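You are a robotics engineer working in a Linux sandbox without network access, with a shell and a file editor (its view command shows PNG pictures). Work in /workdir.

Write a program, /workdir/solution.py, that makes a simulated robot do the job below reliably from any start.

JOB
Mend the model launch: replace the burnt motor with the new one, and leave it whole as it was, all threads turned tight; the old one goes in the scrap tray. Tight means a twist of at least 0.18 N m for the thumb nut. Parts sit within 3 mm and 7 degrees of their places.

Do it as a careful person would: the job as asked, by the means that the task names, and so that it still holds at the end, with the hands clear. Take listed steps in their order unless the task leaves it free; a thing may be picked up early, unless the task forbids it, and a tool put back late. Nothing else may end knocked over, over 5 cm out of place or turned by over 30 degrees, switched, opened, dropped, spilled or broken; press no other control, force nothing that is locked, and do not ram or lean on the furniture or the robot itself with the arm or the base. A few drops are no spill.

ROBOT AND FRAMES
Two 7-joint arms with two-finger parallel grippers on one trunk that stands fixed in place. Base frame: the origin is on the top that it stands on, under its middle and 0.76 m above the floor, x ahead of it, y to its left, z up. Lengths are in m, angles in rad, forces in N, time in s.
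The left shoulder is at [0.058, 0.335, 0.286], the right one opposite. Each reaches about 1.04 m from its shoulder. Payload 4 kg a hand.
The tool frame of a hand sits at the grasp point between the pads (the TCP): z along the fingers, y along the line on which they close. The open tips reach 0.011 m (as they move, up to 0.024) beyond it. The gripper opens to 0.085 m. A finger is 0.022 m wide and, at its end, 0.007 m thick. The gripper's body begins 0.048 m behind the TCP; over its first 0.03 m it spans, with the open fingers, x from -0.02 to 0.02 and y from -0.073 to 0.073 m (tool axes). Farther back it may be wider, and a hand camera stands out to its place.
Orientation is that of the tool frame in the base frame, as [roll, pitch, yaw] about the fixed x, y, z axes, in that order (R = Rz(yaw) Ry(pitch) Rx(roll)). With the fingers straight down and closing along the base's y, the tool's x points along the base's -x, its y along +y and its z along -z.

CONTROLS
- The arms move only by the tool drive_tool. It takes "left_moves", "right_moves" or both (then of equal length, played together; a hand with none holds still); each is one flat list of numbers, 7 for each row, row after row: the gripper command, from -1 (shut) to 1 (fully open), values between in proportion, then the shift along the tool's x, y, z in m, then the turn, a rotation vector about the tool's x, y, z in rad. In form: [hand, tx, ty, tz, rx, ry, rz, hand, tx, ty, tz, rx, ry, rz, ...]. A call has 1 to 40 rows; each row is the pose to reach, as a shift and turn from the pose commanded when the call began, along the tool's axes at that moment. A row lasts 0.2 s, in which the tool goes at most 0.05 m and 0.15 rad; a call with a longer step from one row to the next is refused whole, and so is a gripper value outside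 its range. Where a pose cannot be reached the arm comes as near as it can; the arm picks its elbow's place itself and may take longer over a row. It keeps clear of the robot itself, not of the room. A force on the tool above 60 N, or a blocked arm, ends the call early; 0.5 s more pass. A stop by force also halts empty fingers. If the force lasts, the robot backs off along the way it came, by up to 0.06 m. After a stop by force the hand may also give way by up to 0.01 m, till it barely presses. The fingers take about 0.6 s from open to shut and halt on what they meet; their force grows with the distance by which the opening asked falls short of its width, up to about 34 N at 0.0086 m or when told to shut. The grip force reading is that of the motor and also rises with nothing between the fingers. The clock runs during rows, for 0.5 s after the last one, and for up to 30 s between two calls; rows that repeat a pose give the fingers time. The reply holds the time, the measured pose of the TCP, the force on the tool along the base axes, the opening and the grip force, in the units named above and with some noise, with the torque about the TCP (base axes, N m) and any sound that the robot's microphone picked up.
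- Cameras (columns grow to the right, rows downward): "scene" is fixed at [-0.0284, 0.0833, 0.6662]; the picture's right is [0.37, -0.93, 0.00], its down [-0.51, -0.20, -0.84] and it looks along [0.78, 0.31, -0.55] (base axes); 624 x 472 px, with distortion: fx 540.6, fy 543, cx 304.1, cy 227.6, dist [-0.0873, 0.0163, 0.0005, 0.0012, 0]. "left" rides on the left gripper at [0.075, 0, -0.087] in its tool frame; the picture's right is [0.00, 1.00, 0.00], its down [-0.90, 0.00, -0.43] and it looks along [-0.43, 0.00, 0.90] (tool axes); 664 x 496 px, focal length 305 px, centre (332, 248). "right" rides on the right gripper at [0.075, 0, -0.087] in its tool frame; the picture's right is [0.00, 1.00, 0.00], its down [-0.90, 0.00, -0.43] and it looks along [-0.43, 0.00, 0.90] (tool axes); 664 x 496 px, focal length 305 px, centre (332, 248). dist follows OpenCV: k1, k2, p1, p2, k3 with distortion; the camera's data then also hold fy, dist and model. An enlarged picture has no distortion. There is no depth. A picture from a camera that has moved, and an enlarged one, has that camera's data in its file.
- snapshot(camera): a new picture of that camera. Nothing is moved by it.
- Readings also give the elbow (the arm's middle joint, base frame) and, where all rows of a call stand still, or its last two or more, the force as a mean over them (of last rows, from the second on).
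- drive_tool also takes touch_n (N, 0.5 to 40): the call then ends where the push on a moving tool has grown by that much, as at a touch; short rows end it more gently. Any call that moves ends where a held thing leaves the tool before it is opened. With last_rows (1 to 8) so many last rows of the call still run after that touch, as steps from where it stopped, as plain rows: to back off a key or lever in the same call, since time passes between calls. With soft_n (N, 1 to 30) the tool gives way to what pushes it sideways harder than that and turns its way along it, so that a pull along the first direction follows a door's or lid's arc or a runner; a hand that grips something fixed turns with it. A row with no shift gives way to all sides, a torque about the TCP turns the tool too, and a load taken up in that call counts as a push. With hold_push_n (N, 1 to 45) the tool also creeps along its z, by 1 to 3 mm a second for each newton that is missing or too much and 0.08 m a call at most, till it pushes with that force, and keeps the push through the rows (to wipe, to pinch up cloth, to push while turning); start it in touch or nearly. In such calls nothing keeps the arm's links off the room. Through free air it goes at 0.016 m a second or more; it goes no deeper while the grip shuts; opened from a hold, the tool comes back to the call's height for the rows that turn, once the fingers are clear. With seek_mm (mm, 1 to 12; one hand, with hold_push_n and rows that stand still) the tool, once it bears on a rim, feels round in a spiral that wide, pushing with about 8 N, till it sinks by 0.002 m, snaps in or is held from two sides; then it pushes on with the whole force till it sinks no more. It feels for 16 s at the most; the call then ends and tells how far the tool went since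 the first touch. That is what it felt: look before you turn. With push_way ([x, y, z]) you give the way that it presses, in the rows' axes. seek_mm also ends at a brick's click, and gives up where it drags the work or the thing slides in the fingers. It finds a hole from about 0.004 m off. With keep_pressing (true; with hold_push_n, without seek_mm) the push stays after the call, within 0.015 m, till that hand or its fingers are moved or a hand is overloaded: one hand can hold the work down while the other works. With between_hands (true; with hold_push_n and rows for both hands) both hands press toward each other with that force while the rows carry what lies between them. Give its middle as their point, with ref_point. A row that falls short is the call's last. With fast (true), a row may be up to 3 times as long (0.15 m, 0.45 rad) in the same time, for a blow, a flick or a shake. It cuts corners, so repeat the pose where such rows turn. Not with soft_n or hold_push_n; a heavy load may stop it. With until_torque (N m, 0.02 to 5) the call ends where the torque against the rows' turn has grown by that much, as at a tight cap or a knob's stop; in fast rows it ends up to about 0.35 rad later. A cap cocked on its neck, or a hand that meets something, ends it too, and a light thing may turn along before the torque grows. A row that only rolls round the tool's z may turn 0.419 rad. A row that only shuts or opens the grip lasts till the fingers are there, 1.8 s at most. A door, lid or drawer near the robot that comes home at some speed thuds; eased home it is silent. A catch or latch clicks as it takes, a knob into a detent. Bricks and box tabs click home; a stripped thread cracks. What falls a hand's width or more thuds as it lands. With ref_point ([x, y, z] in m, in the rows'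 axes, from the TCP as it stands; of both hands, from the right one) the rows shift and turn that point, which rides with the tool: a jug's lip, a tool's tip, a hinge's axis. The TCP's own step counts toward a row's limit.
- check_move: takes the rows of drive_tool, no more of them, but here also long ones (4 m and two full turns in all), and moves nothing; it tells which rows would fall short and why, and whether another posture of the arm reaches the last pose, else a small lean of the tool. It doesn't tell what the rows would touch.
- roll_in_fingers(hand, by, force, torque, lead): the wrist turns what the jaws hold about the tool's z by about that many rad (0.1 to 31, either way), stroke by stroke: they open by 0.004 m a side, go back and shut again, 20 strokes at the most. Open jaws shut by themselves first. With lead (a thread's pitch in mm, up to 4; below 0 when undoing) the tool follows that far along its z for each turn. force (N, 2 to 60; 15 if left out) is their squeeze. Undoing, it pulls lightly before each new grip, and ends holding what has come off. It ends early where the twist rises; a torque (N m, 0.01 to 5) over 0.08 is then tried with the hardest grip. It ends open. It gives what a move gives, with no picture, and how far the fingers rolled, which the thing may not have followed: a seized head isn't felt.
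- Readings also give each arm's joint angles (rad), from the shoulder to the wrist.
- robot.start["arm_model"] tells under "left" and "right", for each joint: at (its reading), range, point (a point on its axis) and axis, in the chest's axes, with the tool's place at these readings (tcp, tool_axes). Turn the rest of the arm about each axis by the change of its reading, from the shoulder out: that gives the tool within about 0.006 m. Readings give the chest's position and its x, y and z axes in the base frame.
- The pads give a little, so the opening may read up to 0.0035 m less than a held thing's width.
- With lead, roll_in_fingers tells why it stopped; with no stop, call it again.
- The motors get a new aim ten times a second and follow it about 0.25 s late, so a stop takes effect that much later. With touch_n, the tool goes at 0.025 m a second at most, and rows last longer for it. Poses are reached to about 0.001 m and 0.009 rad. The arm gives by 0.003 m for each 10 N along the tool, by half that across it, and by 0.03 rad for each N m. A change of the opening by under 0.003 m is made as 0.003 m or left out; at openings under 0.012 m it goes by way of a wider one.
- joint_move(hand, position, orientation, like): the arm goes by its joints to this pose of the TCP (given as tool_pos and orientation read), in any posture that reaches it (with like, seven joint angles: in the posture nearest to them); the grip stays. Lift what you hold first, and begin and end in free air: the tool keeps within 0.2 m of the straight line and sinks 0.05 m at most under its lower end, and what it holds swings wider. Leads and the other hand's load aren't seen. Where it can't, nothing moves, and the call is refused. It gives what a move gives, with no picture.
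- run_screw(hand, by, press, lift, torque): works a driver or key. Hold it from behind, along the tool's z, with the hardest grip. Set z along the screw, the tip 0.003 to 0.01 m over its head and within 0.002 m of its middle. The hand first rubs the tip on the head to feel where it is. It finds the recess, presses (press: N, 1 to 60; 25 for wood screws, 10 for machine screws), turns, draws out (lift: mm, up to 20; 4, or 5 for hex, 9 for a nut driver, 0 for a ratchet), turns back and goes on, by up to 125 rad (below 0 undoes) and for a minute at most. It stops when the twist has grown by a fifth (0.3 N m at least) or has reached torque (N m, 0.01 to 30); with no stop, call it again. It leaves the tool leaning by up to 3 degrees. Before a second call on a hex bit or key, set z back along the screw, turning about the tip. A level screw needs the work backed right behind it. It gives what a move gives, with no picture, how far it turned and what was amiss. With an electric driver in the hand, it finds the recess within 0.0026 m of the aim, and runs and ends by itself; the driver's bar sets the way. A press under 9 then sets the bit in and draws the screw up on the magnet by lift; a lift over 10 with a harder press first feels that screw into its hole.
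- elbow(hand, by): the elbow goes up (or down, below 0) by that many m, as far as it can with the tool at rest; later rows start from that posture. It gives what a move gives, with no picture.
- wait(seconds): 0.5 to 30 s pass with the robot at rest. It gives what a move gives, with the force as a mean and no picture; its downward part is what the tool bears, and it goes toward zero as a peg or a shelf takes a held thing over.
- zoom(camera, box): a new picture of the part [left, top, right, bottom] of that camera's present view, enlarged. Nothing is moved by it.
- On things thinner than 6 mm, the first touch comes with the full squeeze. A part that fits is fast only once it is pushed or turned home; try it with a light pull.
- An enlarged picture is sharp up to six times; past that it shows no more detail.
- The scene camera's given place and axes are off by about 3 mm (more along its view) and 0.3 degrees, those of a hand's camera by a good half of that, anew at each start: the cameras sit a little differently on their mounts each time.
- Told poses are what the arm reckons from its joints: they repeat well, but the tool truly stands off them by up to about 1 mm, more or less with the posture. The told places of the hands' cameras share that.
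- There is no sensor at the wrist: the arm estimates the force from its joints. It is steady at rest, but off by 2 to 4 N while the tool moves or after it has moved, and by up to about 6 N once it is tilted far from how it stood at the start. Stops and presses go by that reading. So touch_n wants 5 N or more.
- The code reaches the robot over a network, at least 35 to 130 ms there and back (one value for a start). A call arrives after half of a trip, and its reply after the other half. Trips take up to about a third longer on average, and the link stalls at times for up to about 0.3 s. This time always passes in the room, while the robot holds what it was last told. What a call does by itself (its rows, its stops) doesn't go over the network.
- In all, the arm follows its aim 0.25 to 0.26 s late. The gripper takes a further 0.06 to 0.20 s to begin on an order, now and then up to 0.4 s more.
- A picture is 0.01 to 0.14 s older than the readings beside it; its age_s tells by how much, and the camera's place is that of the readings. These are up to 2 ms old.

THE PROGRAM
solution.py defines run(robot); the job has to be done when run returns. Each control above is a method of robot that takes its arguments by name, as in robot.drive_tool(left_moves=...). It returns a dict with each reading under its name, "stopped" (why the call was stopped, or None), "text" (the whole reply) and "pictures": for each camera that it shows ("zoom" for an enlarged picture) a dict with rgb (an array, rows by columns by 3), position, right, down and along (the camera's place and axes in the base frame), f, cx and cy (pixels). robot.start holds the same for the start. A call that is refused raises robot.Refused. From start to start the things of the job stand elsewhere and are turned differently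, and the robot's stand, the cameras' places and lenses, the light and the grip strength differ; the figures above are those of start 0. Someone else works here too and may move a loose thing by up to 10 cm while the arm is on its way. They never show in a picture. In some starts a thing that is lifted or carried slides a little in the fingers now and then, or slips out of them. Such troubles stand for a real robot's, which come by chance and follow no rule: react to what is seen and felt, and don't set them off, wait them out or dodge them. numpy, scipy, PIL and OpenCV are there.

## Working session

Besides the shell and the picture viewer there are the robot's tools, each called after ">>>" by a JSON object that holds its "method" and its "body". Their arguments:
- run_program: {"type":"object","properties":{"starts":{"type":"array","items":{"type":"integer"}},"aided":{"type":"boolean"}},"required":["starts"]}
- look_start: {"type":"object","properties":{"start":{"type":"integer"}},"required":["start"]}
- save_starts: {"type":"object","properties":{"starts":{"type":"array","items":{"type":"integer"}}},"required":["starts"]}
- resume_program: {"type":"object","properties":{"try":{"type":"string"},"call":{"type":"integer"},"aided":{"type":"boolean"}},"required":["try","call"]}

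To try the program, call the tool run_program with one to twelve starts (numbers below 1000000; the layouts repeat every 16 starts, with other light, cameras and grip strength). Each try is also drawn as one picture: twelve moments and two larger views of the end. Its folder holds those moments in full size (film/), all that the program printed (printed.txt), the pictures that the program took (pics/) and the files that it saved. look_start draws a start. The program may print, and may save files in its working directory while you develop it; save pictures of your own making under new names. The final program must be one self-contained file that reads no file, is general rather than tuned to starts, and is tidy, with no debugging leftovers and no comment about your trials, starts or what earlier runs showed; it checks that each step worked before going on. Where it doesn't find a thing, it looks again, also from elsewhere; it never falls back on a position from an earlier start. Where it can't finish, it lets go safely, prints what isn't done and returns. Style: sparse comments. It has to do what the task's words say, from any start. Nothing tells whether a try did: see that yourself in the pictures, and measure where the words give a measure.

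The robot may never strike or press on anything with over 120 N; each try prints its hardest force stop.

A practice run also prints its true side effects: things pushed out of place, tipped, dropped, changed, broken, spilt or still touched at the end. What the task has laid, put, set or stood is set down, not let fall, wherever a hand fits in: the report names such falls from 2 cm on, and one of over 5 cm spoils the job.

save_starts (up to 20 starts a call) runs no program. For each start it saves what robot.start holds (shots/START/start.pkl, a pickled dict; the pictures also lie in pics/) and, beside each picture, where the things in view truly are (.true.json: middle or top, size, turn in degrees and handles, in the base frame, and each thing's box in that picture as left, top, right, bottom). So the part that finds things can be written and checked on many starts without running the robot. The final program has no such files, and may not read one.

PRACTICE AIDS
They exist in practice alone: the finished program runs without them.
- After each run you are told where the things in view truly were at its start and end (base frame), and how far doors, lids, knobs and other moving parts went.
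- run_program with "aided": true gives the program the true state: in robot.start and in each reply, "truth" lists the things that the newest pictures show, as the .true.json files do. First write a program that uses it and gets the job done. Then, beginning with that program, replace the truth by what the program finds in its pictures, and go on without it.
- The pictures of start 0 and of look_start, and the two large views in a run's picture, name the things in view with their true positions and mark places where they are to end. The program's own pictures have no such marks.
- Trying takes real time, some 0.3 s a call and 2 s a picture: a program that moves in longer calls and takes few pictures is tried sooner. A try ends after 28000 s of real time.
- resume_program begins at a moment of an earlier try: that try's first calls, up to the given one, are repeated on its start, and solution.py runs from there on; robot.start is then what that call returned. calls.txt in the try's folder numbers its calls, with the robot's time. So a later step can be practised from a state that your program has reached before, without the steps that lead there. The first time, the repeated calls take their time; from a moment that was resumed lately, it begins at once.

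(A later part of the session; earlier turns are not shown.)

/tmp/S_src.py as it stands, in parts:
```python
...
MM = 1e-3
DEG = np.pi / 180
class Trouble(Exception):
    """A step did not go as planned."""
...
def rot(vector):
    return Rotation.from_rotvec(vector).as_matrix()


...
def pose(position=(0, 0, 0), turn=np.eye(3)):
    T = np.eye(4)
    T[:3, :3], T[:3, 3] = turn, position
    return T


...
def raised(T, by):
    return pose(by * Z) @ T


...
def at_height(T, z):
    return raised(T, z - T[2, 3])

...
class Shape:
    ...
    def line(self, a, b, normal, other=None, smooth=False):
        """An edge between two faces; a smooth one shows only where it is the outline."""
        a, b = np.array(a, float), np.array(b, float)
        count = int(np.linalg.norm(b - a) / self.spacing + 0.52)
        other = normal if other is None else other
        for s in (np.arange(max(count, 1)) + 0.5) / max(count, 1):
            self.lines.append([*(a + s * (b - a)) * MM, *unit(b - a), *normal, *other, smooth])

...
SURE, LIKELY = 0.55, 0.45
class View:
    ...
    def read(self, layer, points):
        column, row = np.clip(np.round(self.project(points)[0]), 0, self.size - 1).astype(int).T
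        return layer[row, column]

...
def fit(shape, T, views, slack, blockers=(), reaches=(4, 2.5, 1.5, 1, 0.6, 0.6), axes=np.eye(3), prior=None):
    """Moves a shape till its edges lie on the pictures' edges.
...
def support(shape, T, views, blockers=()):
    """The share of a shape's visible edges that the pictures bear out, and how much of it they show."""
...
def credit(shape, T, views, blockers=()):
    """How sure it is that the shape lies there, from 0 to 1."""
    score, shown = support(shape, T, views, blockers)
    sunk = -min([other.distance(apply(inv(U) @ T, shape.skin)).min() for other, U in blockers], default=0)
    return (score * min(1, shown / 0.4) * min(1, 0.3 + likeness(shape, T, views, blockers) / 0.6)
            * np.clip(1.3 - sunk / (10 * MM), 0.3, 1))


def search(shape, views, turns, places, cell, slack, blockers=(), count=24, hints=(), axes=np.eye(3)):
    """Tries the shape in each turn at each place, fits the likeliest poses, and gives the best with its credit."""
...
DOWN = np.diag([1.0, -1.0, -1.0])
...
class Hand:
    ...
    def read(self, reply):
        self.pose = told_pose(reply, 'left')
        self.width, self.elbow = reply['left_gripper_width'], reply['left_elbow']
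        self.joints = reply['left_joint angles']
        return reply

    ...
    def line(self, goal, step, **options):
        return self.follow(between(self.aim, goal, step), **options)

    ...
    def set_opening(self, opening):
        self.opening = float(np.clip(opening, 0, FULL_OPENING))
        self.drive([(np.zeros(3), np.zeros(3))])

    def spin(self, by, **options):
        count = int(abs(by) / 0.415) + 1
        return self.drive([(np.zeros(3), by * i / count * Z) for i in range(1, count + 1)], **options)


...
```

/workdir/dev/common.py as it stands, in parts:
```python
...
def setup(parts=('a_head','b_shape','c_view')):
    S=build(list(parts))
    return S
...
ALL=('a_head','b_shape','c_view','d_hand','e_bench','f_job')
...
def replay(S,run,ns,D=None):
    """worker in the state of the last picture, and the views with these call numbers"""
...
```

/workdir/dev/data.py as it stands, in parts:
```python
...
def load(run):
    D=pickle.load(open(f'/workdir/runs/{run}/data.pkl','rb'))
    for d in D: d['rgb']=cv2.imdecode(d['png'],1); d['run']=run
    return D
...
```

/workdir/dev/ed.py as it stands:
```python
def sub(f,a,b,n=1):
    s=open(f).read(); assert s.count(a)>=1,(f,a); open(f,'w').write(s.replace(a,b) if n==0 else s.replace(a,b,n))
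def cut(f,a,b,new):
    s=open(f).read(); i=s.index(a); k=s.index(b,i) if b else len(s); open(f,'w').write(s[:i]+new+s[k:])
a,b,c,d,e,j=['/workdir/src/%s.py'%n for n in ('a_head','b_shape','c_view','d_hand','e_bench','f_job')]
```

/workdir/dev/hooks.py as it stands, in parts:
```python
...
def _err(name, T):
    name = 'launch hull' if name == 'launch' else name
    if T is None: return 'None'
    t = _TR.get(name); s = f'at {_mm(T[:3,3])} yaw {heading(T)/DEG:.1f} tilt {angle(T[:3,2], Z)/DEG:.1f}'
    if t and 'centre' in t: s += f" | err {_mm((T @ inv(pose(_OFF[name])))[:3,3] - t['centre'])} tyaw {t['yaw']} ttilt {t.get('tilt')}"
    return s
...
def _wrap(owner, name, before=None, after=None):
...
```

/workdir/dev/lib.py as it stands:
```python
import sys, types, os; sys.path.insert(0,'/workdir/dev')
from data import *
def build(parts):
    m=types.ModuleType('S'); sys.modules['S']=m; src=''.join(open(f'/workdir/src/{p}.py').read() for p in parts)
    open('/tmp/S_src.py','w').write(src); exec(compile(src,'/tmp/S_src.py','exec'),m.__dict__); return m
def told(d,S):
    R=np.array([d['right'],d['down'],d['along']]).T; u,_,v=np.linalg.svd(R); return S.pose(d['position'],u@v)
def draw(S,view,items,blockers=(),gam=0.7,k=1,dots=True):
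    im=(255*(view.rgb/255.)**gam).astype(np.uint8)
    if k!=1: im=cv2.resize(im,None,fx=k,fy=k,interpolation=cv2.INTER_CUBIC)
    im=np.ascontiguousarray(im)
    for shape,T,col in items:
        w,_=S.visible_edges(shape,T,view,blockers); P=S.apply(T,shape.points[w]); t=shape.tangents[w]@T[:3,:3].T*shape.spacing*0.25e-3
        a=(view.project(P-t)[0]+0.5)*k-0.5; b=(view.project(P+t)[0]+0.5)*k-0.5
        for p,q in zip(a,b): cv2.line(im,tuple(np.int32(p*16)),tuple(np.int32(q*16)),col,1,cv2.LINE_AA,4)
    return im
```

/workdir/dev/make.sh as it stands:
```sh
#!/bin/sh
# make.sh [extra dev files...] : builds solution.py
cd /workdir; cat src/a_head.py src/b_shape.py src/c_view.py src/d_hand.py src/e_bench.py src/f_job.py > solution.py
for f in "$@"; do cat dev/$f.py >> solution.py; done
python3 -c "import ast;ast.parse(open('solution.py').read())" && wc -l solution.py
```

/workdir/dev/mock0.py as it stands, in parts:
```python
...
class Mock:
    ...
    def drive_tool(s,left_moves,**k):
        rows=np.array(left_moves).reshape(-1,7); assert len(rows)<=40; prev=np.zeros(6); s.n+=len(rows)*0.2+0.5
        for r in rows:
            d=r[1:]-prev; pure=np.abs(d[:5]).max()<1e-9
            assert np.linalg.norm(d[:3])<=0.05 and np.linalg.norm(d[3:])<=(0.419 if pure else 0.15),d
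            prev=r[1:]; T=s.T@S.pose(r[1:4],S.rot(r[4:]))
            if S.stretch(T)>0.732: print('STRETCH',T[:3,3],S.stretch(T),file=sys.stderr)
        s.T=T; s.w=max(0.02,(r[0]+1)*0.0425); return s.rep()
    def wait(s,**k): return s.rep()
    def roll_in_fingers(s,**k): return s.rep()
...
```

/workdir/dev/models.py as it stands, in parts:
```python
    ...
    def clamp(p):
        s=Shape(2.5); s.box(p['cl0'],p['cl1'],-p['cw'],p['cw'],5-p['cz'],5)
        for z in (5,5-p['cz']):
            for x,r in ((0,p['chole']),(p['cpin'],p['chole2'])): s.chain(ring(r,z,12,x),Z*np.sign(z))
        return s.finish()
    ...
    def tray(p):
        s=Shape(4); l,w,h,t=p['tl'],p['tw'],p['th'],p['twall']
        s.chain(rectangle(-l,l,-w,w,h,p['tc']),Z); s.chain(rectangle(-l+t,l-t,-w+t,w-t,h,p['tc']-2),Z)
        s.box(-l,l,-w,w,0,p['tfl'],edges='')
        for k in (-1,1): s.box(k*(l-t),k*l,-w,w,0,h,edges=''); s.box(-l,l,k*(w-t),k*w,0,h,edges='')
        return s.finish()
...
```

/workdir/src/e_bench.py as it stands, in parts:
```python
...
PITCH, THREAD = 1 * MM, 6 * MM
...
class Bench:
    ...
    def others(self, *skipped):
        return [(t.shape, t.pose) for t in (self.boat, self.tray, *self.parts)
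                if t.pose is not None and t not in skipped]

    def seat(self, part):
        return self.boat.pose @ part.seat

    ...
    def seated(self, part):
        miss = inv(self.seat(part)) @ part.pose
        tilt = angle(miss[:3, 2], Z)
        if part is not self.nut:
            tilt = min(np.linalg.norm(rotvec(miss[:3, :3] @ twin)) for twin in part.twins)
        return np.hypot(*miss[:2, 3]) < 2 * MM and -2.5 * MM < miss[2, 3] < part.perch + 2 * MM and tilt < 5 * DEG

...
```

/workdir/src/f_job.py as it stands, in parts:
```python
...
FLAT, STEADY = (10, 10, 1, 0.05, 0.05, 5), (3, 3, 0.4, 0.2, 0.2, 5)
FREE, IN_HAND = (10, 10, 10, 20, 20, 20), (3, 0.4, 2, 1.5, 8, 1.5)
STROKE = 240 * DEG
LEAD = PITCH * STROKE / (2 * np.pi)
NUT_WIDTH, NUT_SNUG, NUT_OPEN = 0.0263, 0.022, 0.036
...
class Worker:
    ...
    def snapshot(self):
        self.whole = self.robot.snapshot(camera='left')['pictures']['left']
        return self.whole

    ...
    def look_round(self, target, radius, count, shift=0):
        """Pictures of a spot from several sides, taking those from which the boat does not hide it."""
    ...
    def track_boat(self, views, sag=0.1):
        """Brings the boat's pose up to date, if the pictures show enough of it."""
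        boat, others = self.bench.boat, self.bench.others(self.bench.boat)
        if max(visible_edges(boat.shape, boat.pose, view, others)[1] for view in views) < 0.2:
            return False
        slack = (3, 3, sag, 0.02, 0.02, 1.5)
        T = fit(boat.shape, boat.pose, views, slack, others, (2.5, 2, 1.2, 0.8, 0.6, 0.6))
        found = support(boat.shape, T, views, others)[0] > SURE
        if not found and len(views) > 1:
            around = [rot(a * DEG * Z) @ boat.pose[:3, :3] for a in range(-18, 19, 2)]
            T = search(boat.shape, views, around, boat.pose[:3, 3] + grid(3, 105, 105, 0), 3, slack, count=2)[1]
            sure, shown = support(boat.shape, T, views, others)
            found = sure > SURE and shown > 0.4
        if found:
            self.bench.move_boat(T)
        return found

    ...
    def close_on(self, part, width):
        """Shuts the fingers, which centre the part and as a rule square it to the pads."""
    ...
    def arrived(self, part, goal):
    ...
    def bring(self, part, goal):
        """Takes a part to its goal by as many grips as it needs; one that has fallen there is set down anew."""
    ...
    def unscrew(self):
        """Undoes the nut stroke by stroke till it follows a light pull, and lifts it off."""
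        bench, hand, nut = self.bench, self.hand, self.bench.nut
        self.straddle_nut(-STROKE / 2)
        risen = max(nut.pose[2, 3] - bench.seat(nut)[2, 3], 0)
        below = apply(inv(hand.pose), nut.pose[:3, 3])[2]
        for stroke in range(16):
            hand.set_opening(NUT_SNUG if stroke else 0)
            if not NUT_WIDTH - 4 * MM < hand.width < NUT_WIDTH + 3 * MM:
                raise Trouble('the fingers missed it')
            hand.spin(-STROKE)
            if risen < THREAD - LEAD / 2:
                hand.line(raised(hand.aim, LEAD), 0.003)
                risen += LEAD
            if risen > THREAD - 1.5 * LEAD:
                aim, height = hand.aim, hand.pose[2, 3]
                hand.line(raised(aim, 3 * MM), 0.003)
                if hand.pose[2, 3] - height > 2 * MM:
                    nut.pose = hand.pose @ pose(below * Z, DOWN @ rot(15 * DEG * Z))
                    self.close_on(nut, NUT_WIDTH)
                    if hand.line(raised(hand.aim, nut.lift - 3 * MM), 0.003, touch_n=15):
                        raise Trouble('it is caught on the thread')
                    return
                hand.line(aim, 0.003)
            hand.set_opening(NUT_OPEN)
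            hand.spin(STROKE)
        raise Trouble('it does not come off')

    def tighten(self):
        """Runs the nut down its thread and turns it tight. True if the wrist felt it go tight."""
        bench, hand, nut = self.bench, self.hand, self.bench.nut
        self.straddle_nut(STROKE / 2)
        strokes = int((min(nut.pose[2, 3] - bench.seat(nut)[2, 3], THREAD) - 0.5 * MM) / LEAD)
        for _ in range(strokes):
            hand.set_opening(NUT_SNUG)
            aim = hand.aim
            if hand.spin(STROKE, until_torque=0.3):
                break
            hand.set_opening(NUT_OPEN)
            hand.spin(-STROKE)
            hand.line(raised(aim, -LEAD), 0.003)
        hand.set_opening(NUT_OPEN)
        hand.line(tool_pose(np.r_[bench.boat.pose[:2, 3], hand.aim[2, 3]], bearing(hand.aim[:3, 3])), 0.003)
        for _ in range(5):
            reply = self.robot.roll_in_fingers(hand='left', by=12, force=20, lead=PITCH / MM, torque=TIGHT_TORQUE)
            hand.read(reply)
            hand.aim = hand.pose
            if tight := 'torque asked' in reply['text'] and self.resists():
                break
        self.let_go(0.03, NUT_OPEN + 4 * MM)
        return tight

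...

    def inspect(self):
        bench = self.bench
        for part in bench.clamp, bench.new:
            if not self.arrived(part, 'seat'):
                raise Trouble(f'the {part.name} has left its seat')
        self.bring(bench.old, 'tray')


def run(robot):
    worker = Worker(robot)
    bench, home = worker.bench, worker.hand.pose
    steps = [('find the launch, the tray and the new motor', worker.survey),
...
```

```bash
cd /workdir && export OMP_NUM_THREADS=1 OPENBLAS_NUM_THREADS=1 && python3 - <<'EOF'
import sys; sys.path.insert(0,'dev')
from ed import *
cut(j,"            if risen > THREAD - 1.5 * LEAD:","            hand.set_opening(NUT_OPEN)\n            hand.spin(STROKE)",'''            if risen > THREAD - 1.5 * LEAD and self.follows():
                nut.pose = hand.pose @ pose(below * Z, DOWN @ rot(15 * DEG * Z))
                self.close_on(nut, NUT_WIDTH)
                if hand.line(at_height(hand.aim, hand.pose[2, 3] + nut.lift - 3 * MM), 0.003, touch_n=15):
                    raise Trouble('it is caught on the thread')
                return
''')
sub(j,'''    def tighten(self):''','''    def follows(self):
        """Whether the nut between the fingers comes up with a light pull, at once or as the pull is eased."""
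        hand = self.hand
        aim, height = hand.aim, hand.pose[2, 3]
        for goal in raised(aim, 3 * MM), aim:
            hand.line(goal, 0.003)
            if hand.pose[2, 3] - height > 2 * MM:
                return True
        return False

    def tighten(self):''')
EOF
cat > dev/t_insp.py <<'EOF'
from common import *
import glob
S=setup(ALL)
for run in sorted(glob.glob('/workdir/runs/0[23][671]_*')):
    run=run.split('/')[-1]
    if run[:3] not in sys.argv[1:]: continue
    D=load(run); ns=[d['n'] for d in D][-4:-2]
    if run=='031_start170': ns=[d['n'] for d in D if d['n']<=402][-2:]
    w,N,vs,ds=replay(S,run,ns,D); b=w.bench; p=b.new; o=b.others(p); out=[]
    for M in np.eye(4),S.pose((0,0,0),S.rot(np.pi*S.Z)),S.pose((0,0,.0035),S.rot(np.pi/2*S.X)),S.pose((0,.008,.004)),S.pose((.008,0,.004)):
        T=S.fit(p.shape,b.seat(p)@M,vs,S.STEADY,o,(2.5,2,1.2,.8,.6,.6)); out.append(round(S.credit(p.shape,T,vs,o),2))
        if len(out)==1: p.pose=T; out.append(b.seated(p)); out.append(round(S.support(p.shape,T,vs,o)[1],2))
    print(run,*out)
EOF
cd dev; python3 t_insp.py 026 031 > /tmp/i1 & python3 /workdir/dev/t_insp.py 027 > /tmp/i2; wait; cat /tmp/i1 /tmp/i2
```

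```text
026_start144 0.82 True 0.8 0.18 0.35 0.15 0.08
026_start145 0.6 True 0.7 0.12 0.29 0.17 0.08
026_start146 0.67 True 0.68 0.19 0.12 0.21 0.18
026_start147 0.68 True 0.61 0.23 0.33 0.15 0.15
026_start148 0.64 True 0.65 0.17 0.43 0.19 0.15
026_start149 0.72 True 0.72 0.18 0.39 0.21 0.2
026_start150 0.73 True 0.65 0.19 0.32 0.14 0.23
026_start151 0.79 True 0.71 0.18 0.42 0.2 0.08
026_start152 0.66 True 0.66 0.16 0.33 0.17 0.09
026_start153 0.65 True 0.65 0.25 0.38 0.2 0.16
026_start154 0.81 True 0.71 0.18 0.36 0.15 0.09
026_start155 0.55 True 0.67 0.24 0.08 0.12 0.21
031_start168 0.78 True 0.73 0.19 0.37 0.17 0.1
031_start169 0.49 True 0.68 0.15 0.34 0.15 0.15
031_start170 0.53 True 0.67 0.18 0.29 0.16 0.18
031_start171 0.61 True 0.61 0.17 0.34 0.14 0.12
031_start172 0.72 True 0.69 0.18 0.36 0.24 0.24
031_start173 0.77 True 0.76 0.16 0.4 0.18 0.1
027_start156 0.72 True 0.72 0.24 0.32 0.23 0.26
027_start157 0.67 True 0.75 0.23 0.24 0.13 0.14
027_start158 0.74 True 0.79 0.18 0.37 0.2 0.18
027_start159 0.8 True 0.66 0.23 0.38 0.27 0.19
027_start160 0.7 True 0.75 0.2 0.32 0.17 0.17
027_start161 0.65 True 0.67 0.17 0.33 0.24 0.09
027_start162 0.62 True 0.72 0.18 0.34 0.17 0.2
027_start163 0.64 True 0.71 0.16 0.33 0.22 0.19
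027_start164 0.54 True 0.65 0.19 0.29 0.18 0.16
027_start165 0.74 True 0.71 0.18 0.34 0.17 0.18
027_start166 0.61 True 0.63 0.18 0.3 0.13 0.15
027_start167 0.56 True 0.66 0.27 0.36 0.22 0.15
```

```bash
cd /workdir && python3 - <<'EOF'
import sys; sys.path.insert(0,'dev')
from ed import *
cut(j,"    def inspect(self):","        self.bring(bench.old, 'tray')\n\n\ndef run",'''    def inspect(self):
        """Sees that the clamp and the half-hidden motor have kept their seats, and the old motor its tray."""
        bench = self.bench
        views = self.look_round((bench.clamp.pose + bench.new.pose)[:3, 3] / 2, 0.07, 3)
        for part in bench.clamp, bench.new:
            others = bench.others(part)
            part.pose = fit(part.shape, part.pose, views, STEADY, others, NEARBY)
            seen = bench.seated(part) and credit(part.shape, part.pose, views, others) > LIKELY - 0.05
            if not (seen or self.arrived(part, 'seat')):
                raise Trouble(f'the {part.name} has left its seat')
''')
sub(j,"others, (2.5, 2, 1.2, 0.8, 0.6, 0.6))","others, NEARBY)",0)
sub(j,"STROKE = 240 * DEG\n","NEARBY = 2.5, 2, 1.2, 0.8, 0.6, 0.6\nSTROKE = 240 * DEG\n")
EOF
cat >> dev/hooks.py <<'EOF'
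_wrap(Worker, 'inspect', lambda w: '', lambda r, w: '; '.join(_err(t.name, t.pose) for t in (w.bench.clamp, w.bench.new)))
_wrap(Worker, 'follows', None, lambda r, w: str(r))
EOF
dev/make.sh hooks; awk 'length>120{print FILENAME": "FNR": "length}' src/*.py; sed -n '/def unscrew/,/def tighten/p' src/f_job.py
```

```text
1781 solution.py
    def unscrew(self):
        """Undoes the nut stroke by stroke till it follows a light pull, and lifts it off."""
        bench, hand, nut = self.bench, self.hand, self.bench.nut
        self.straddle_nut(-STROKE / 2)
        risen = max(nut.pose[2, 3] - bench.seat(nut)[2, 3], 0)
        below = apply(inv(hand.pose), nut.pose[:3, 3])[2]
        for stroke in range(16):
            hand.set_opening(NUT_SNUG if stroke else 0)
            if not NUT_WIDTH - 4 * MM < hand.width < NUT_WIDTH + 3 * MM:
                raise Trouble('the fingers missed it')
            hand.spin(-STROKE)
            if risen < THREAD - LEAD / 2:
                hand.line(raised(hand.aim, LEAD), 0.003)
                risen += LEAD
            if risen > THREAD - 1.5 * LEAD and self.follows():
                nut.pose = hand.pose @ pose(below * Z, DOWN @ rot(15 * DEG * Z))
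                self.close_on(nut, NUT_WIDTH)
                if hand.line(at_height(hand.aim, hand.pose[2, 3] + nut.lift - 3 * MM), 0.003, touch_n=15):
                    raise Trouble('it is caught on the thread')
                return
            hand.set_opening(NUT_OPEN)
            hand.spin(STROKE)
        raise Trouble('it does not come off')

    def follows(self):
        """Whether the nut between the fingers comes up with a light pull, at once or as the pull is eased."""
        hand = self.hand
        aim, height = hand.aim, hand.pose[2, 3]
        for goal in raised(aim, 3 * MM), aim:
            hand.line(goal, 0.003)
            if hand.pose[2, 3] - height > 2 * MM:
                return True
        return False

    def tighten(self):
```

>>> {"method": "run_program", "body": {"starts": [176,177,178,179,180,181,182,183,187,189,190,191], "aided": true}}

```text
start 176: the program ran to its end; ended at 673 s after 314 calls; force stops 0; side effects: none; picture: runs/032_start176/film.png
truly, at the start (base frame, m): launch hull middle [0.737, 0.475, 0.03], turned -17.0 degrees; new motor middle [0.61, 0.272, -0.008], turned -23.0 degrees; motor clamp middle [0.726, 0.478, 0.062], turned -17.0 degrees; thumb nut middle [0.721, 0.48, 0.075], turned -17.0 degrees; burnt motor middle [0.763, 0.467, 0.045], turned -17.0 degrees; scrap tray top [0.853, 0.286, -0.016], turned -4.0 degrees; launch leaflet middle [0.758, 0.703, 0.113], turned 0.0 degrees
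truly, at the end (base frame, m): launch hull middle [0.736, 0.475, 0.03], turned -17.0 degrees; new motor middle [0.763, 0.467, 0.045], turned -17.0 degrees; motor clamp middle [0.726, 0.478, 0.062], turned -17.0 degrees; thumb nut middle [0.721, 0.479, 0.075], turned -153.0 degrees; burnt motor middle [0.861, 0.285, -0.004], turned -3.0 degrees; scrap tray top [0.853, 0.286, -0.016], turned -4.0 degrees; launch leaflet middle [0.758, 0.703, 0.113], turned 0.0 degrees
motor clamp: the part slipped out of the fingers / new motor: the part slipped out of the fingers / The launch is mended.

start 177: the program ran to its end; ended at 584 s after 286 calls; force stops 0; side effects: none; picture: runs/032_start177/film.png
truly, at the start (base frame, m): launch hull middle [0.724, 0.462, 0.03], turned -17.0 degrees; new motor middle [0.608, 0.294, -0.008], turned 66.0 degrees; motor clamp middle [0.714, 0.465, 0.062], turned -17.0 degrees; thumb nut middle [0.709, 0.466, 0.075], turned -17.0 degrees; burnt motor middle [0.751, 0.454, 0.045], turned -17.0 degrees; scrap tray top [0.834, 0.275, -0.016], turned 12.0 degrees
truly, at the end (base frame, m): launch hull middle [0.724, 0.462, 0.03], turned -17.0 degrees; new motor middle [0.75, 0.454, 0.045], turned -17.0 degrees; motor clamp middle [0.713, 0.465, 0.062], turned -17.0 degrees; thumb nut middle [0.708, 0.466, 0.075], turned -2.0 degrees; burnt motor middle [0.842, 0.275, -0.004], turned -1.0 degrees; scrap tray top [0.834, 0.275, -0.016], turned 12.0 degrees
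The launch is mended.

start 178: the program ran to its end; ended at 624 s after 267 calls; force stops 0; side effects: none; picture: runs/032_start178/film.png
truly, at the start (base frame, m): launch hull middle [0.751, 0.453, 0.03], turned 2.0 degrees; new motor middle [0.628, 0.283, -0.008], turned 114.0 degrees; motor clamp middle [0.74, 0.453, 0.062], turned 2.0 degrees; thumb nut middle [0.735, 0.452, 0.075], turned 2.0 degrees; burnt motor middle [0.779, 0.454, 0.045], turned 2.0 degrees; scrap tray top [0.891, 0.29, -0.016], turned -27.0 degrees; launch leaflet middle [0.744, 0.724, 0.113], turned 8.0 degrees
truly, at the end (base frame, m): launch hull middle [0.751, 0.453, 0.03], turned 2.0 degrees; new motor middle [0.779, 0.454, 0.045], turned 2.0 degrees; motor clamp middle [0.741, 0.452, 0.062], turned 1.0 degrees; thumb nut middle [0.735, 0.453, 0.075], turned 73.0 degrees; burnt motor middle [0.9, 0.289, -0.004], turned 1.0 degrees; scrap tray top [0.891, 0.29, -0.016], turned -27.0 degrees; launch leaflet middle [0.744, 0.724, 0.113], turned 8.0 degrees
The launch is mended.

start 179: the program ran to its end; ended at 589 s after 295 calls; force stops 0; side effects: none; picture: runs/032_start179/film.png
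truly, at the start (base frame, m): launch hull middle [0.701, 0.458, 0.03], turned -7.0 degrees; new motor middle [0.689, 0.306, -0.008], turned -126.0 degrees; motor clamp middle [0.69, 0.459, 0.062], turned -7.0 degrees; thumb nut middle [0.685, 0.46, 0.075], turned -7.0 degrees; burnt motor middle [0.729, 0.454, 0.045], turned -7.0 degrees; scrap tray top [0.836, 0.274, -0.016], turned -10.0 degrees
truly, at the end (base frame, m): launch hull middle [0.701, 0.458, 0.03], turned -7.0 degrees; new motor middle [0.729, 0.455, 0.045], turned -7.0 degrees; motor clamp middle [0.69, 0.46, 0.062], turned -7.0 degrees; thumb nut middle [0.685, 0.46, 0.075], turned -29.0 degrees; burnt motor middle [0.845, 0.274, -0.004], turned -7.0 degrees; scrap tray top [0.836, 0.274, -0.016], turned -10.0 degrees
The launch is mended.

start 180: the program ran to its end; ended at 616 s after 293 calls; force stops 0; side effects: none; picture: runs/032_start180/film.png
truly, at the start (base frame, m): launch hull middle [0.74, 0.482, 0.03], turned -2.0 degrees; new motor middle [0.615, 0.357, -0.008], turned 112.0 degrees; motor clamp middle [0.729, 0.482, 0.062], turned -2.0 degrees; thumb nut middle [0.724, 0.482, 0.075], turned -2.0 degrees; burnt motor middle [0.768, 0.481, 0.045], turned -2.0 degrees; scrap tray top [0.761, 0.315, -0.016], turned -63.0 degrees
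truly, at the end (base frame, m): launch hull middle [0.739, 0.482, 0.03], turned -2.0 degrees; new motor middle [0.767, 0.48, 0.045], turned -2.0 degrees; motor clamp middle [0.729, 0.482, 0.062], turned -2.0 degrees; thumb nut middle [0.724, 0.482, 0.075], turned 99.0 degrees; burnt motor middle [0.768, 0.315, -0.004], turned -2.0 degrees; scrap tray top [0.761, 0.315, -0.016], turned -63.0 degrees
new motor: the part slipped out of the fingers / The launch is mended.

start 181: the program ran to its end; ended at 580 s after 295 calls; force stops 0; side effects: none; picture: runs/032_start181/film.png
truly, at the start (base frame, m): launch hull middle [0.731, 0.474, 0.03], turned -4.0 degrees; new motor middle [0.619, 0.332, -0.008], turned -64.0 degrees; motor clamp middle [0.72, 0.475, 0.062], turned -4.0 degrees; thumb nut middle [0.715, 0.475, 0.075], turned -4.0 degrees; burnt motor middle [0.759, 0.472, 0.045], turned -4.0 degrees; scrap tray top [0.747, 0.331, -0.016], turned -178.0 degrees
truly, at the end (base frame, m): launch hull middle [0.731, 0.474, 0.03], turned -4.0 degrees; new motor middle [0.759, 0.472, 0.045], turned -4.0 degrees; motor clamp middle [0.72, 0.476, 0.062], turned -3.0 degrees; thumb nut middle [0.715, 0.475, 0.075], turned -114.0 degrees; burnt motor middle [0.754, 0.33, -0.004], turned -4.0 degrees; scrap tray top [0.747, 0.331, -0.016], turned -178.0 degrees
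The launch is mended.

start 182: the program ran to its end; ended at 663 s after 314 calls; force stops 0; side effects: none; picture: runs/032_start182/film.png
truly, at the start (base frame, m): launch hull middle [0.698, 0.459, 0.03], turned 15.0 degrees; new motor middle [0.612, 0.268, -0.008], turned -159.0 degrees; motor clamp middle [0.688, 0.456, 0.062], turned 15.0 degrees; thumb nut middle [0.683, 0.455, 0.075], turned 15.0 degrees; burnt motor middle [0.725, 0.466, 0.045], turned 15.0 degrees; scrap tray top [0.754, 0.281, -0.016], turned -5.0 degrees
truly, at the end (base frame, m): launch hull middle [0.698, 0.459, 0.03], turned 15.0 degrees; new motor middle [0.725, 0.466, 0.045], turned 15.0 degrees; motor clamp middle [0.688, 0.456, 0.062], turned 16.0 degrees; thumb nut middle [0.683, 0.455, 0.075], turned -88.0 degrees; burnt motor middle [0.762, 0.281, -0.004], turned 0.0 degrees; scrap tray top [0.754, 0.281, -0.016], turned -5.0 degrees
motor clamp: the part slipped out of the fingers / The launch is mended.

start 183: the program ran to its end; ended at 636 s after 294 calls; force stops 0; side effects: none; picture: runs/032_start183/film.png
truly, at the start (base frame, m): launch hull middle [0.736, 0.496, 0.03], turned 3.0 degrees; new motor middle [0.624, 0.276, -0.008], turned -105.0 degrees; motor clamp middle [0.725, 0.495, 0.062], turned 3.0 degrees; thumb nut middle [0.72, 0.495, 0.075], turned 3.0 degrees; burnt motor middle [0.764, 0.497, 0.045], turned 3.0 degrees; scrap tray top [0.799, 0.318, -0.016], turned 141.0 degrees
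truly, at the end (base frame, m): launch hull middle [0.736, 0.495, 0.03], turned 4.0 degrees; new motor middle [0.764, 0.497, 0.045], turned 3.0 degrees; motor clamp middle [0.726, 0.494, 0.062], turned 3.0 degrees; thumb nut middle [0.72, 0.494, 0.075], turned -28.0 degrees; burnt motor middle [0.807, 0.318, -0.004], turned 4.0 degrees; scrap tray top [0.799, 0.318, -0.016], turned 141.0 degrees
motor clamp: the fingers missed it / The launch is mended.

start 187: the program ran to its end; ended at 632 s after 314 calls; force stops 0; side effects: none; picture: runs/032_start187/film.png
truly, at the start (base frame, m): launch hull middle [0.727, 0.498, 0.03], turned 6.0 degrees; new motor middle [0.861, 0.338, -0.008], turned 107.0 degrees; motor clamp middle [0.716, 0.497, 0.062], turned 6.0 degrees; thumb nut middle [0.711, 0.496, 0.075], turned 6.0 degrees; burnt motor middle [0.755, 0.501, 0.045], turned 6.0 degrees; scrap tray top [0.598, 0.275, -0.016], turned -14.0 degrees; launch leaflet middle [0.737, 0.751, 0.113], turned -2.0 degrees; scrap tray middle [0.598, 0.275, -0.006], turned -14.0 degrees
truly, at the end (base frame, m): launch hull middle [0.727, 0.498, 0.03], turned 6.0 degrees; new motor middle [0.755, 0.501, 0.045], turned 6.0 degrees; motor clamp middle [0.717, 0.496, 0.062], turned 7.0 degrees; thumb nut middle [0.711, 0.496, 0.075], turned 53.0 degrees; burnt motor middle [0.605, 0.275, -0.004], turned -9.0 degrees; scrap tray top [0.598, 0.275, -0.016], turned -14.0 degrees; launch leaflet middle [0.737, 0.751, 0.113], turned -2.0 degrees; scrap tray middle [0.598, 0.275, -0.006], turned -14.0 degrees
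The launch is mended.

start 189: the program ran to its end; ended at 611 s after 291 calls; force stops 0; side effects: none; picture: runs/032_start189/film.png
truly, at the start (base frame, m): launch hull middle [0.744, 0.46, 0.03], turned 6.0 degrees; new motor middle [0.597, 0.303, -0.008], turned 7.0 degrees; motor clamp middle [0.734, 0.459, 0.062], turned 6.0 degrees; thumb nut middle [0.729, 0.458, 0.075], turned 6.0 degrees; burnt motor middle [0.772, 0.463, 0.045], turned 6.0 degrees; scrap tray top [0.743, 0.293, -0.016], turned -81.0 degrees
truly, at the end (base frame, m): launch hull middle [0.745, 0.46, 0.03], turned 7.0 degrees; new motor middle [0.772, 0.463, 0.045], turned 7.0 degrees; motor clamp middle [0.734, 0.459, 0.062], turned 7.0 degrees; thumb nut middle [0.729, 0.458, 0.075], turned -104.0 degrees; burnt motor middle [0.75, 0.292, -0.004], turned -9.0 degrees; scrap tray top [0.743, 0.293, -0.016], turned -81.0 degrees
The launch is mended.

start 190: the program ran to its end; ended at 596 s after 287 calls; force stops 0; side effects: none; picture: runs/032_start190/film.png
truly, at the start (base frame, m): launch hull middle [0.73, 0.502, 0.03], turned -5.0 degrees; new motor middle [0.569, 0.276, -0.008], turned -27.0 degrees; motor clamp middle [0.719, 0.503, 0.062], turned -5.0 degrees; thumb nut middle [0.714, 0.503, 0.075], turned -5.0 degrees; burnt motor middle [0.758, 0.499, 0.045], turned -5.0 degrees; scrap tray top [0.898, 0.333, -0.016], turned -155.0 degrees; launch leaflet middle [0.742, 0.728, 0.113], turned 2.0 degrees
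truly, at the end (base frame, m): launch hull middle [0.729, 0.502, 0.03], turned -5.0 degrees; new motor middle [0.757, 0.499, 0.045], turned -5.0 degrees; motor clamp middle [0.719, 0.503, 0.062], turned -5.0 degrees; thumb nut middle [0.714, 0.503, 0.075], turned -22.0 degrees; burnt motor middle [0.905, 0.331, -0.004], turned -6.0 degrees; scrap tray top [0.898, 0.333, -0.016], turned -155.0 degrees; launch leaflet middle [0.742, 0.728, 0.113], turned 2.0 degrees
The launch is mended.

start 191: the program ran to its end; ended at 634 s after 279 calls; force stops 0; side effects: none; picture: runs/032_start191/film.png
truly, at the start (base frame, m): launch hull middle [0.728, 0.471, 0.03], turned -12.0 degrees; new motor middle [0.728, 0.288, -0.008], turned -103.0 degrees; motor clamp middle [0.717, 0.473, 0.062], turned -12.0 degrees; thumb nut middle [0.712, 0.474, 0.075], turned -12.0 degrees; burnt motor middle [0.755, 0.465, 0.045], turned -12.0 degrees; scrap tray top [0.594, 0.287, -0.016], turned 161.0 degrees
truly, at the end (base frame, m): launch hull middle [0.728, 0.471, 0.03], turned -12.0 degrees; new motor middle [0.755, 0.465, 0.045], turned -13.0 degrees; motor clamp middle [0.717, 0.474, 0.062], turned -13.0 degrees; thumb nut middle [0.712, 0.475, 0.075], turned -65.0 degrees; burnt motor middle [0.602, 0.287, -0.004], turned 2.0 degrees; scrap tray top [0.594, 0.287, -0.016], turned 161.0 degrees
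motor clamp: the part slipped out of the fingers / The launch is mended.
```

```bash
cd /workdir; grep -il "crack" runs/*/log.txt runs/*/printed.txt | head; grep -ih "thud\|heard\|sound\|microphone" runs/*/log.txt runs/*/printed.txt | cut -c1-400 | head -5; python3 - <<'EOF'
import glob,re
for r in sorted(glob.glob('runs/032_*')):
    L=open(r+'/log.txt').read(); R={l.split()[0]:l for l in open(r+'/readings.txt')}
    n=int(re.findall(r'#(\d+) +resists -> True',L)[-1])
    yaw=lambda k: eval(re.findall(r'\[.*?\]',R[str(k)])[1])[2]
    tz=lambda k: eval(re.findall(r'\[.*?\]',R[str(k)])[3])[2]
    ins=[l for l in L.split('\n') if 'inspect ->' in l][0]
    print(r[-3:],'proof turn %.1f deg'%((yaw(n-2)-yaw(n-1))*57.3),'Tz',tz(n-2),tz(n-1),'follows',re.findall(r'follows -> (\w)',L),'relook' if re.search(r'inspect \n(.*\n){0,2}.*locate (motor|new)',L) else '', re.findall(r'err \(.*?\)',ins))
EOF
```

```text
176 proof turn 1.3 deg Tz -0.01 -0.07 follows ['F', 'F', 'F', 'F', 'T']  ['err (0.4 0.9 1.6)', 'err (0.1 1.1 2.2)']
177 proof turn 1.3 deg Tz 0.04 -0.11 follows ['F', 'F', 'T']  ['err (-0.3 0.6 -0.8)', 'err (-0.5 0.5 -0.3)']
178 proof turn 1.0 deg Tz 0.09 -0.07 follows ['F', 'F', 'T']  ['err (-0.3 0.7 -0.9)', 'err (-0.1 0.1 -0.2)']
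179 proof turn 1.7 deg Tz 0.02 -0.27 follows ['F', 'F', 'T']  ['err (-0.3 -0.3 0.1)', 'err (-0.6 -0.4 0.8)']
180 proof turn 1.4 deg Tz 0.05 -0.37 follows ['F', 'F', 'T']  ['err (-0.0 -0.4 -0.1)', 'err (-0.1 0.4 0.4)']
181 proof turn 1.0 deg Tz 0.12 -0.08 follows ['F', 'F', 'F', 'T']  ['err (-0.1 0.8 -0.9)', 'err (-1.1 1.2 -0.6)']
182 proof turn 0.9 deg Tz 0.05 -0.09 follows ['F', 'F', 'T']  ['err (-0.5 0.4 -0.6)', 'err (-0.2 0.0 -0.2)']
183 proof turn 1.0 deg Tz 0.11 -0.04 follows ['F', 'F', 'T']  ['err (-0.3 0.5 -1.3)', 'err (-0.8 0.2 -0.5)']
187 proof turn 1.0 deg Tz 0.02 -0.25 follows ['F', 'F', 'F', 'T']  ['err (-0.9 0.2 -1.1)', 'err (-0.9 -0.5 -0.8)']
189 proof turn 0.5 deg Tz -0.08 -0.14 follows ['F', 'F', 'T']  ['err (-0.6 0.5 -0.6)', 'err (-0.6 1.0 -0.2)']
190 proof turn 1.5 deg Tz 0.08 -0.15 follows ['F', 'F', 'T']  ['err (-0.1 -0.9 -0.7)', 'err (-0.6 -0.4 -0.5)']
191 proof turn 0.2 deg Tz 0.04 -0.01 follows ['F', 'F', 'T']  ['err (0.7 0.9 -1.3)', 'err (0.3 1.2 -0.6)']
```

```bash
cd /workdir && grep -n "roll_in\|resists" runs/032_start191/log.txt | cut -c1-60; cat > solution.py <<'EOF'
import numpy as np
def other(r): return [l for l in r['text'].split('\n') if l and not l.startswith(('right', 'chest', 'left_', 't:'))]
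def run(robot):
    for i in range(3):
        r = robot.roll_in_fingers(hand='left', by=12, force=20, lead=1, torque=0.42)
        print(other(r), [k for k in r if not k.startswith(('left', 'right'))])
        if 'torque asked' in r['text']: break
    robot.drive_tool(left_moves=[-1, 0, 0, 0, 0, 0, 0])
    r = robot.wait(seconds=1); t0, y0 = r['left_ft_torque'][2], r['left_orientation'][2]
    out = []
    for i in range(16):
        r = robot.drive_tool(left_moves=[-1, 0, 0, 0, 0, 0, -0.012] * 4)
        out.append(f"{np.degrees(r['left_orientation'][2] - y0):.1f}deg {r['left_ft_torque'][2] - t0:+.2f}")
        if any('crack' in l or 'sound' in l for l in other(r)): print(other(r))
    print(*out, sep=' | ')
EOF
```

```text
101: 500.9 #256   STOP roll_in_fingers None [0.713, 0.475, 0
102: 558.5 #257   STOP roll_in_fingers None [0.7129, 0.4755,
103: 600.7 #258   STOP roll_in_fingers the twist at the wris
105: 603.6 #261   resists -> True 
```

>>> {"method": "resume_program", "body": {"try": "032_start191", "call": 257, "aided": true}}

```text
start 191: the program ran to its end; ended at 625 s after 19 calls; force stops 0; side effects: ln nut is still touched; picture: runs/033_start191/film.png
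truly, at the start (base frame, m): launch hull middle [0.728, 0.471, 0.03], turned -12.0 degrees; new motor middle [0.728, 0.288, -0.008], turned -103.0 degrees; motor clamp middle [0.717, 0.473, 0.062], turned -12.0 degrees; thumb nut middle [0.712, 0.474, 0.075], turned -12.0 degrees; burnt motor middle [0.755, 0.465, 0.045], turned -12.0 degrees; scrap tray top [0.594, 0.287, -0.016], turned 161.0 degrees
truly, at the end (base frame, m): launch hull middle [0.728, 0.471, 0.03], turned -12.0 degrees; new motor middle [0.755, 0.465, 0.045], turned -13.0 degrees; motor clamp middle [0.717, 0.474, 0.062], turned -13.0 degrees; thumb nut middle [0.712, 0.475, 0.075], turned -58.0 degrees; burnt motor middle [0.602, 0.287, -0.004], turned 2.0 degrees; scrap tray top [0.594, 0.287, -0.016], turned 161.0 degrees; scrap tray middle [0.594, 0.287, -0.006], turned 161.0 degrees; launch leaflet middle [0.75, 0.732, 0.113], turned 1.0 degrees; green lead middle [0.994, 0.443, -0.018]; green plug middle [0.994, 0.626, -0.014], turned 0.0 degrees; green plug middle [0.994, 0.26, -0.014], turned -180.0 degrees; blue plug middle [1.107, 0.332, -0.014], turned 90.0 degrees; yellow plug middle [1.104, 0.277, -0.014], turned 90.0 degrees
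['fingers rolled: 6.754', 'strokes: 4', 'stopped: the twist at the wrist rose to the torque asked for'] ['stopped', 'text', 't', 'chest position', 'chest axes', 'fingers rolled', 'strokes', 'truth', 'pictures']
0.6deg -0.17 | 1.2deg -0.17 | 1.7deg -0.33 | 2.3deg -0.40 | 2.8deg -0.38 | 3.6deg -0.40 | 4.4deg -0.40 | 4.7deg -0.39 | 5.5deg -0.39 | 6.1deg -0.42 | 6.9deg -0.35 | 7.6deg -0.47 | 8.3deg -0.42 | 9.0deg -0.43 | 9.8deg -0.33 | 10.5deg -0.38
```

>>> {"method": "resume_program", "body": {"try": "032_start191", "call": 261, "aided": true}}

```text
start 191: the program ran to its end; ended at 648 s after 19 calls; force stops 0; side effects: ln nut is still touched; picture: runs/034_start191/film.png
truly, at the start (base frame, m): launch hull middle [0.728, 0.471, 0.03], turned -12.0 degrees; new motor middle [0.728, 0.288, -0.008], turned -103.0 degrees; motor clamp middle [0.717, 0.473, 0.062], turned -12.0 degrees; thumb nut middle [0.712, 0.474, 0.075], turned -12.0 degrees; burnt motor middle [0.755, 0.465, 0.045], turned -12.0 degrees; scrap tray top [0.594, 0.287, -0.016], turned 161.0 degrees
truly, at the end (base frame, m): launch hull middle [0.728, 0.471, 0.03], turned -12.0 degrees; new motor middle [0.755, 0.465, 0.045], turned -13.0 degrees; motor clamp middle [0.717, 0.474, 0.062], turned -13.0 degrees; thumb nut middle [0.712, 0.475, 0.075], turned -62.0 degrees; burnt motor middle [0.602, 0.287, -0.004], turned 2.0 degrees; scrap tray top [0.594, 0.287, -0.016], turned 161.0 degrees; scrap tray middle [0.594, 0.287, -0.006], turned 161.0 degrees; launch leaflet middle [0.75, 0.732, 0.113], turned 1.0 degrees; green lead middle [0.994, 0.443, -0.018]; green plug middle [0.994, 0.626, -0.014], turned 0.0 degrees; green plug middle [0.994, 0.26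, -0.014], turned -180.0 degrees; blue plug middle [1.107, 0.332, -0.014], turned 90.0 degrees
['fingers rolled: 0.017', 'strokes: 2', 'stopped: the twist at the wrist rose to the torque asked for'] ['stopped', 'text', 't', 'chest position', 'chest axes', 'fingers rolled', 'strokes', 'truth', 'pictures']
0.5deg -0.04 | 1.3deg -0.16 | 1.6deg -0.17 | 2.3deg -0.13 | 3.0deg -0.16 | 3.6deg -0.13 | 4.4deg -0.17 | 5.1deg -0.19 | 5.7deg -0.20 | 6.5deg -0.22 | 7.1deg -0.13 | 7.8deg -0.18 | 8.5deg -0.10 | 9.2deg -0.15 | 9.9deg -0.17 | 10.6deg -0.07
```

```bash
cd /workdir && grep "resists" runs/032_start{189,182,177}/log.txt | cut -c1-70; cat > solution.py <<'EOF'
import numpy as np
def run(robot):
    def nut():
        t = {t['name']: t for t in robot.snapshot(camera='left')['truth']}
        return t['thumb nut']['yaw'], t.get('launch hull', {}).get('yaw')
    def step(g, a): return robot.drive_tool(left_moves=[g, 0, 0, 0, 0, 0, a] * 4)
    g = 2 * 0.036 / 0.085 - 1
    step(g, 0.1)
    free = [step(g, -0.0125)['left_ft_torque'][2] for i in range(8)]
    print('free', free, 'mean %.2f' % np.mean(free), nut())
    r = robot.drive_tool(left_moves=[-1, 0, 0, 0, 0, 0, 0]); y0 = r['left_orientation'][2]
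    print('shut', r['left_gripper_width'], r['left_ft_torque'][2], nut())
    for k in range(10):
        rs = [step(-1, -0.0125 * (1 if k < 5 else 3)) for i in range(4)]
        print(f"{np.degrees(rs[-1]['left_orientation'][2] - y0):.1f}deg w{rs[-1]['left_gripper_width']}", [round(r['left_ft_torque'][2] - np.mean(free), 2).item() for r in rs], nut())
EOF
```

```text
runs/032_start189/log.txt: 578.0 #272   resists -> True 
runs/032_start182/log.txt: 630.9 #296   resists -> True 
runs/032_start177/log.txt: 548.3 #267   resists -> True 
```

>>> {"method": "resume_program", "body": {"try": "032_start191", "call": 261, "aided": true}}

```text
start 191: the program ran to its end; ended at 673 s after 62 calls; force stops 0; side effects: ln nut is still touched; picture: runs/035_start191/film.png
truly, at the start (base frame, m): launch hull middle [0.728, 0.471, 0.03], turned -12.0 degrees; new motor middle [0.728, 0.288, -0.008], turned -103.0 degrees; motor clamp middle [0.717, 0.473, 0.062], turned -12.0 degrees; thumb nut middle [0.712, 0.474, 0.075], turned -12.0 degrees; burnt motor middle [0.755, 0.465, 0.045], turned -12.0 degrees; scrap tray top [0.594, 0.287, -0.016], turned 161.0 degrees
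truly, at the end (base frame, m): launch hull middle [0.728, 0.471, 0.03], turned -12.0 degrees; new motor middle [0.755, 0.465, 0.045], turned -13.0 degrees; motor clamp middle [0.717, 0.474, 0.062], turned -13.0 degrees; thumb nut middle [0.712, 0.475, 0.075], turned -11.0 degrees; burnt motor middle [0.602, 0.287, -0.004], turned 2.0 degrees; scrap tray top [0.594, 0.287, -0.016], turned 161.0 degrees; scrap tray middle [0.594, 0.287, -0.006], turned 161.0 degrees; launch leaflet middle [0.75, 0.732, 0.113], turned 1.0 degrees; green lead middle [0.994, 0.443, -0.018]; green plug middle [0.994, 0.626, -0.014], turned 0.0 degrees; green plug middle [0.994, 0.26, -0.014], turned -180.0 degrees; blue plug middle [1.107, 0.332, -0.014], turned 90.0 degrees; yellow plug middle [1.104, 0.277, -0.014], turned 90.0 degrees
free [-0.02, -0.02, -0.06, -0.01, -0.04, -0.02, -0.09, -0.06] mean -0.04 (-65.0, -12.0)
shut 0.0252 0.04 (-65.0, -12.0)
2.9deg w0.0249 [0.08, -0.07, -0.1, -0.23] (-65.0, -12.0)
5.4deg w0.0249 [-0.31, -0.33, -0.35, -0.4] (-63.0, -12.0)
8.3deg w0.0249 [-0.36, -0.3, -0.33, -0.37] (-60.0, -12.0)
11.3deg w0.0249 [-0.28, -0.23, -0.2, -0.33] (-58.0, -12.0)
14.1deg w0.0249 [-0.19, -0.26, -0.2, -0.16] (-55.0, -12.0)
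22.7deg w0.0249 [-0.16, -0.19, -0.18, -0.3] (-46.0, -12.0)
31.5deg w0.0249 [-0.19, -0.13, -0.1, -0.28] (-37.0, -12.0)
40.0deg w0.0249 [-0.24, -0.06, 0.05, 0.08] (-29.0, -12.0)
48.8deg w0.0249 [0.12, 0.01, -0.02, 0.05] (-20.0, -12.0)
57.3deg w0.0249 [0.05, 0.01, -0.05, -0.15] (-11.0, -12.0)
```

```bash
cd /workdir && dev/make.sh && wc -l solution.py && grep -n "truth\|pickle\|_log\|open(" solution.py; awk 'length>120' solution.py | wc -l; python -c "import ast;ast.parse(open('solution.py').read())"; ls runs | tail -5
```

```text
1699 solution.py
1699 solution.py
0
032_start190
032_start191
033_start191
034_start191
035_start191
```

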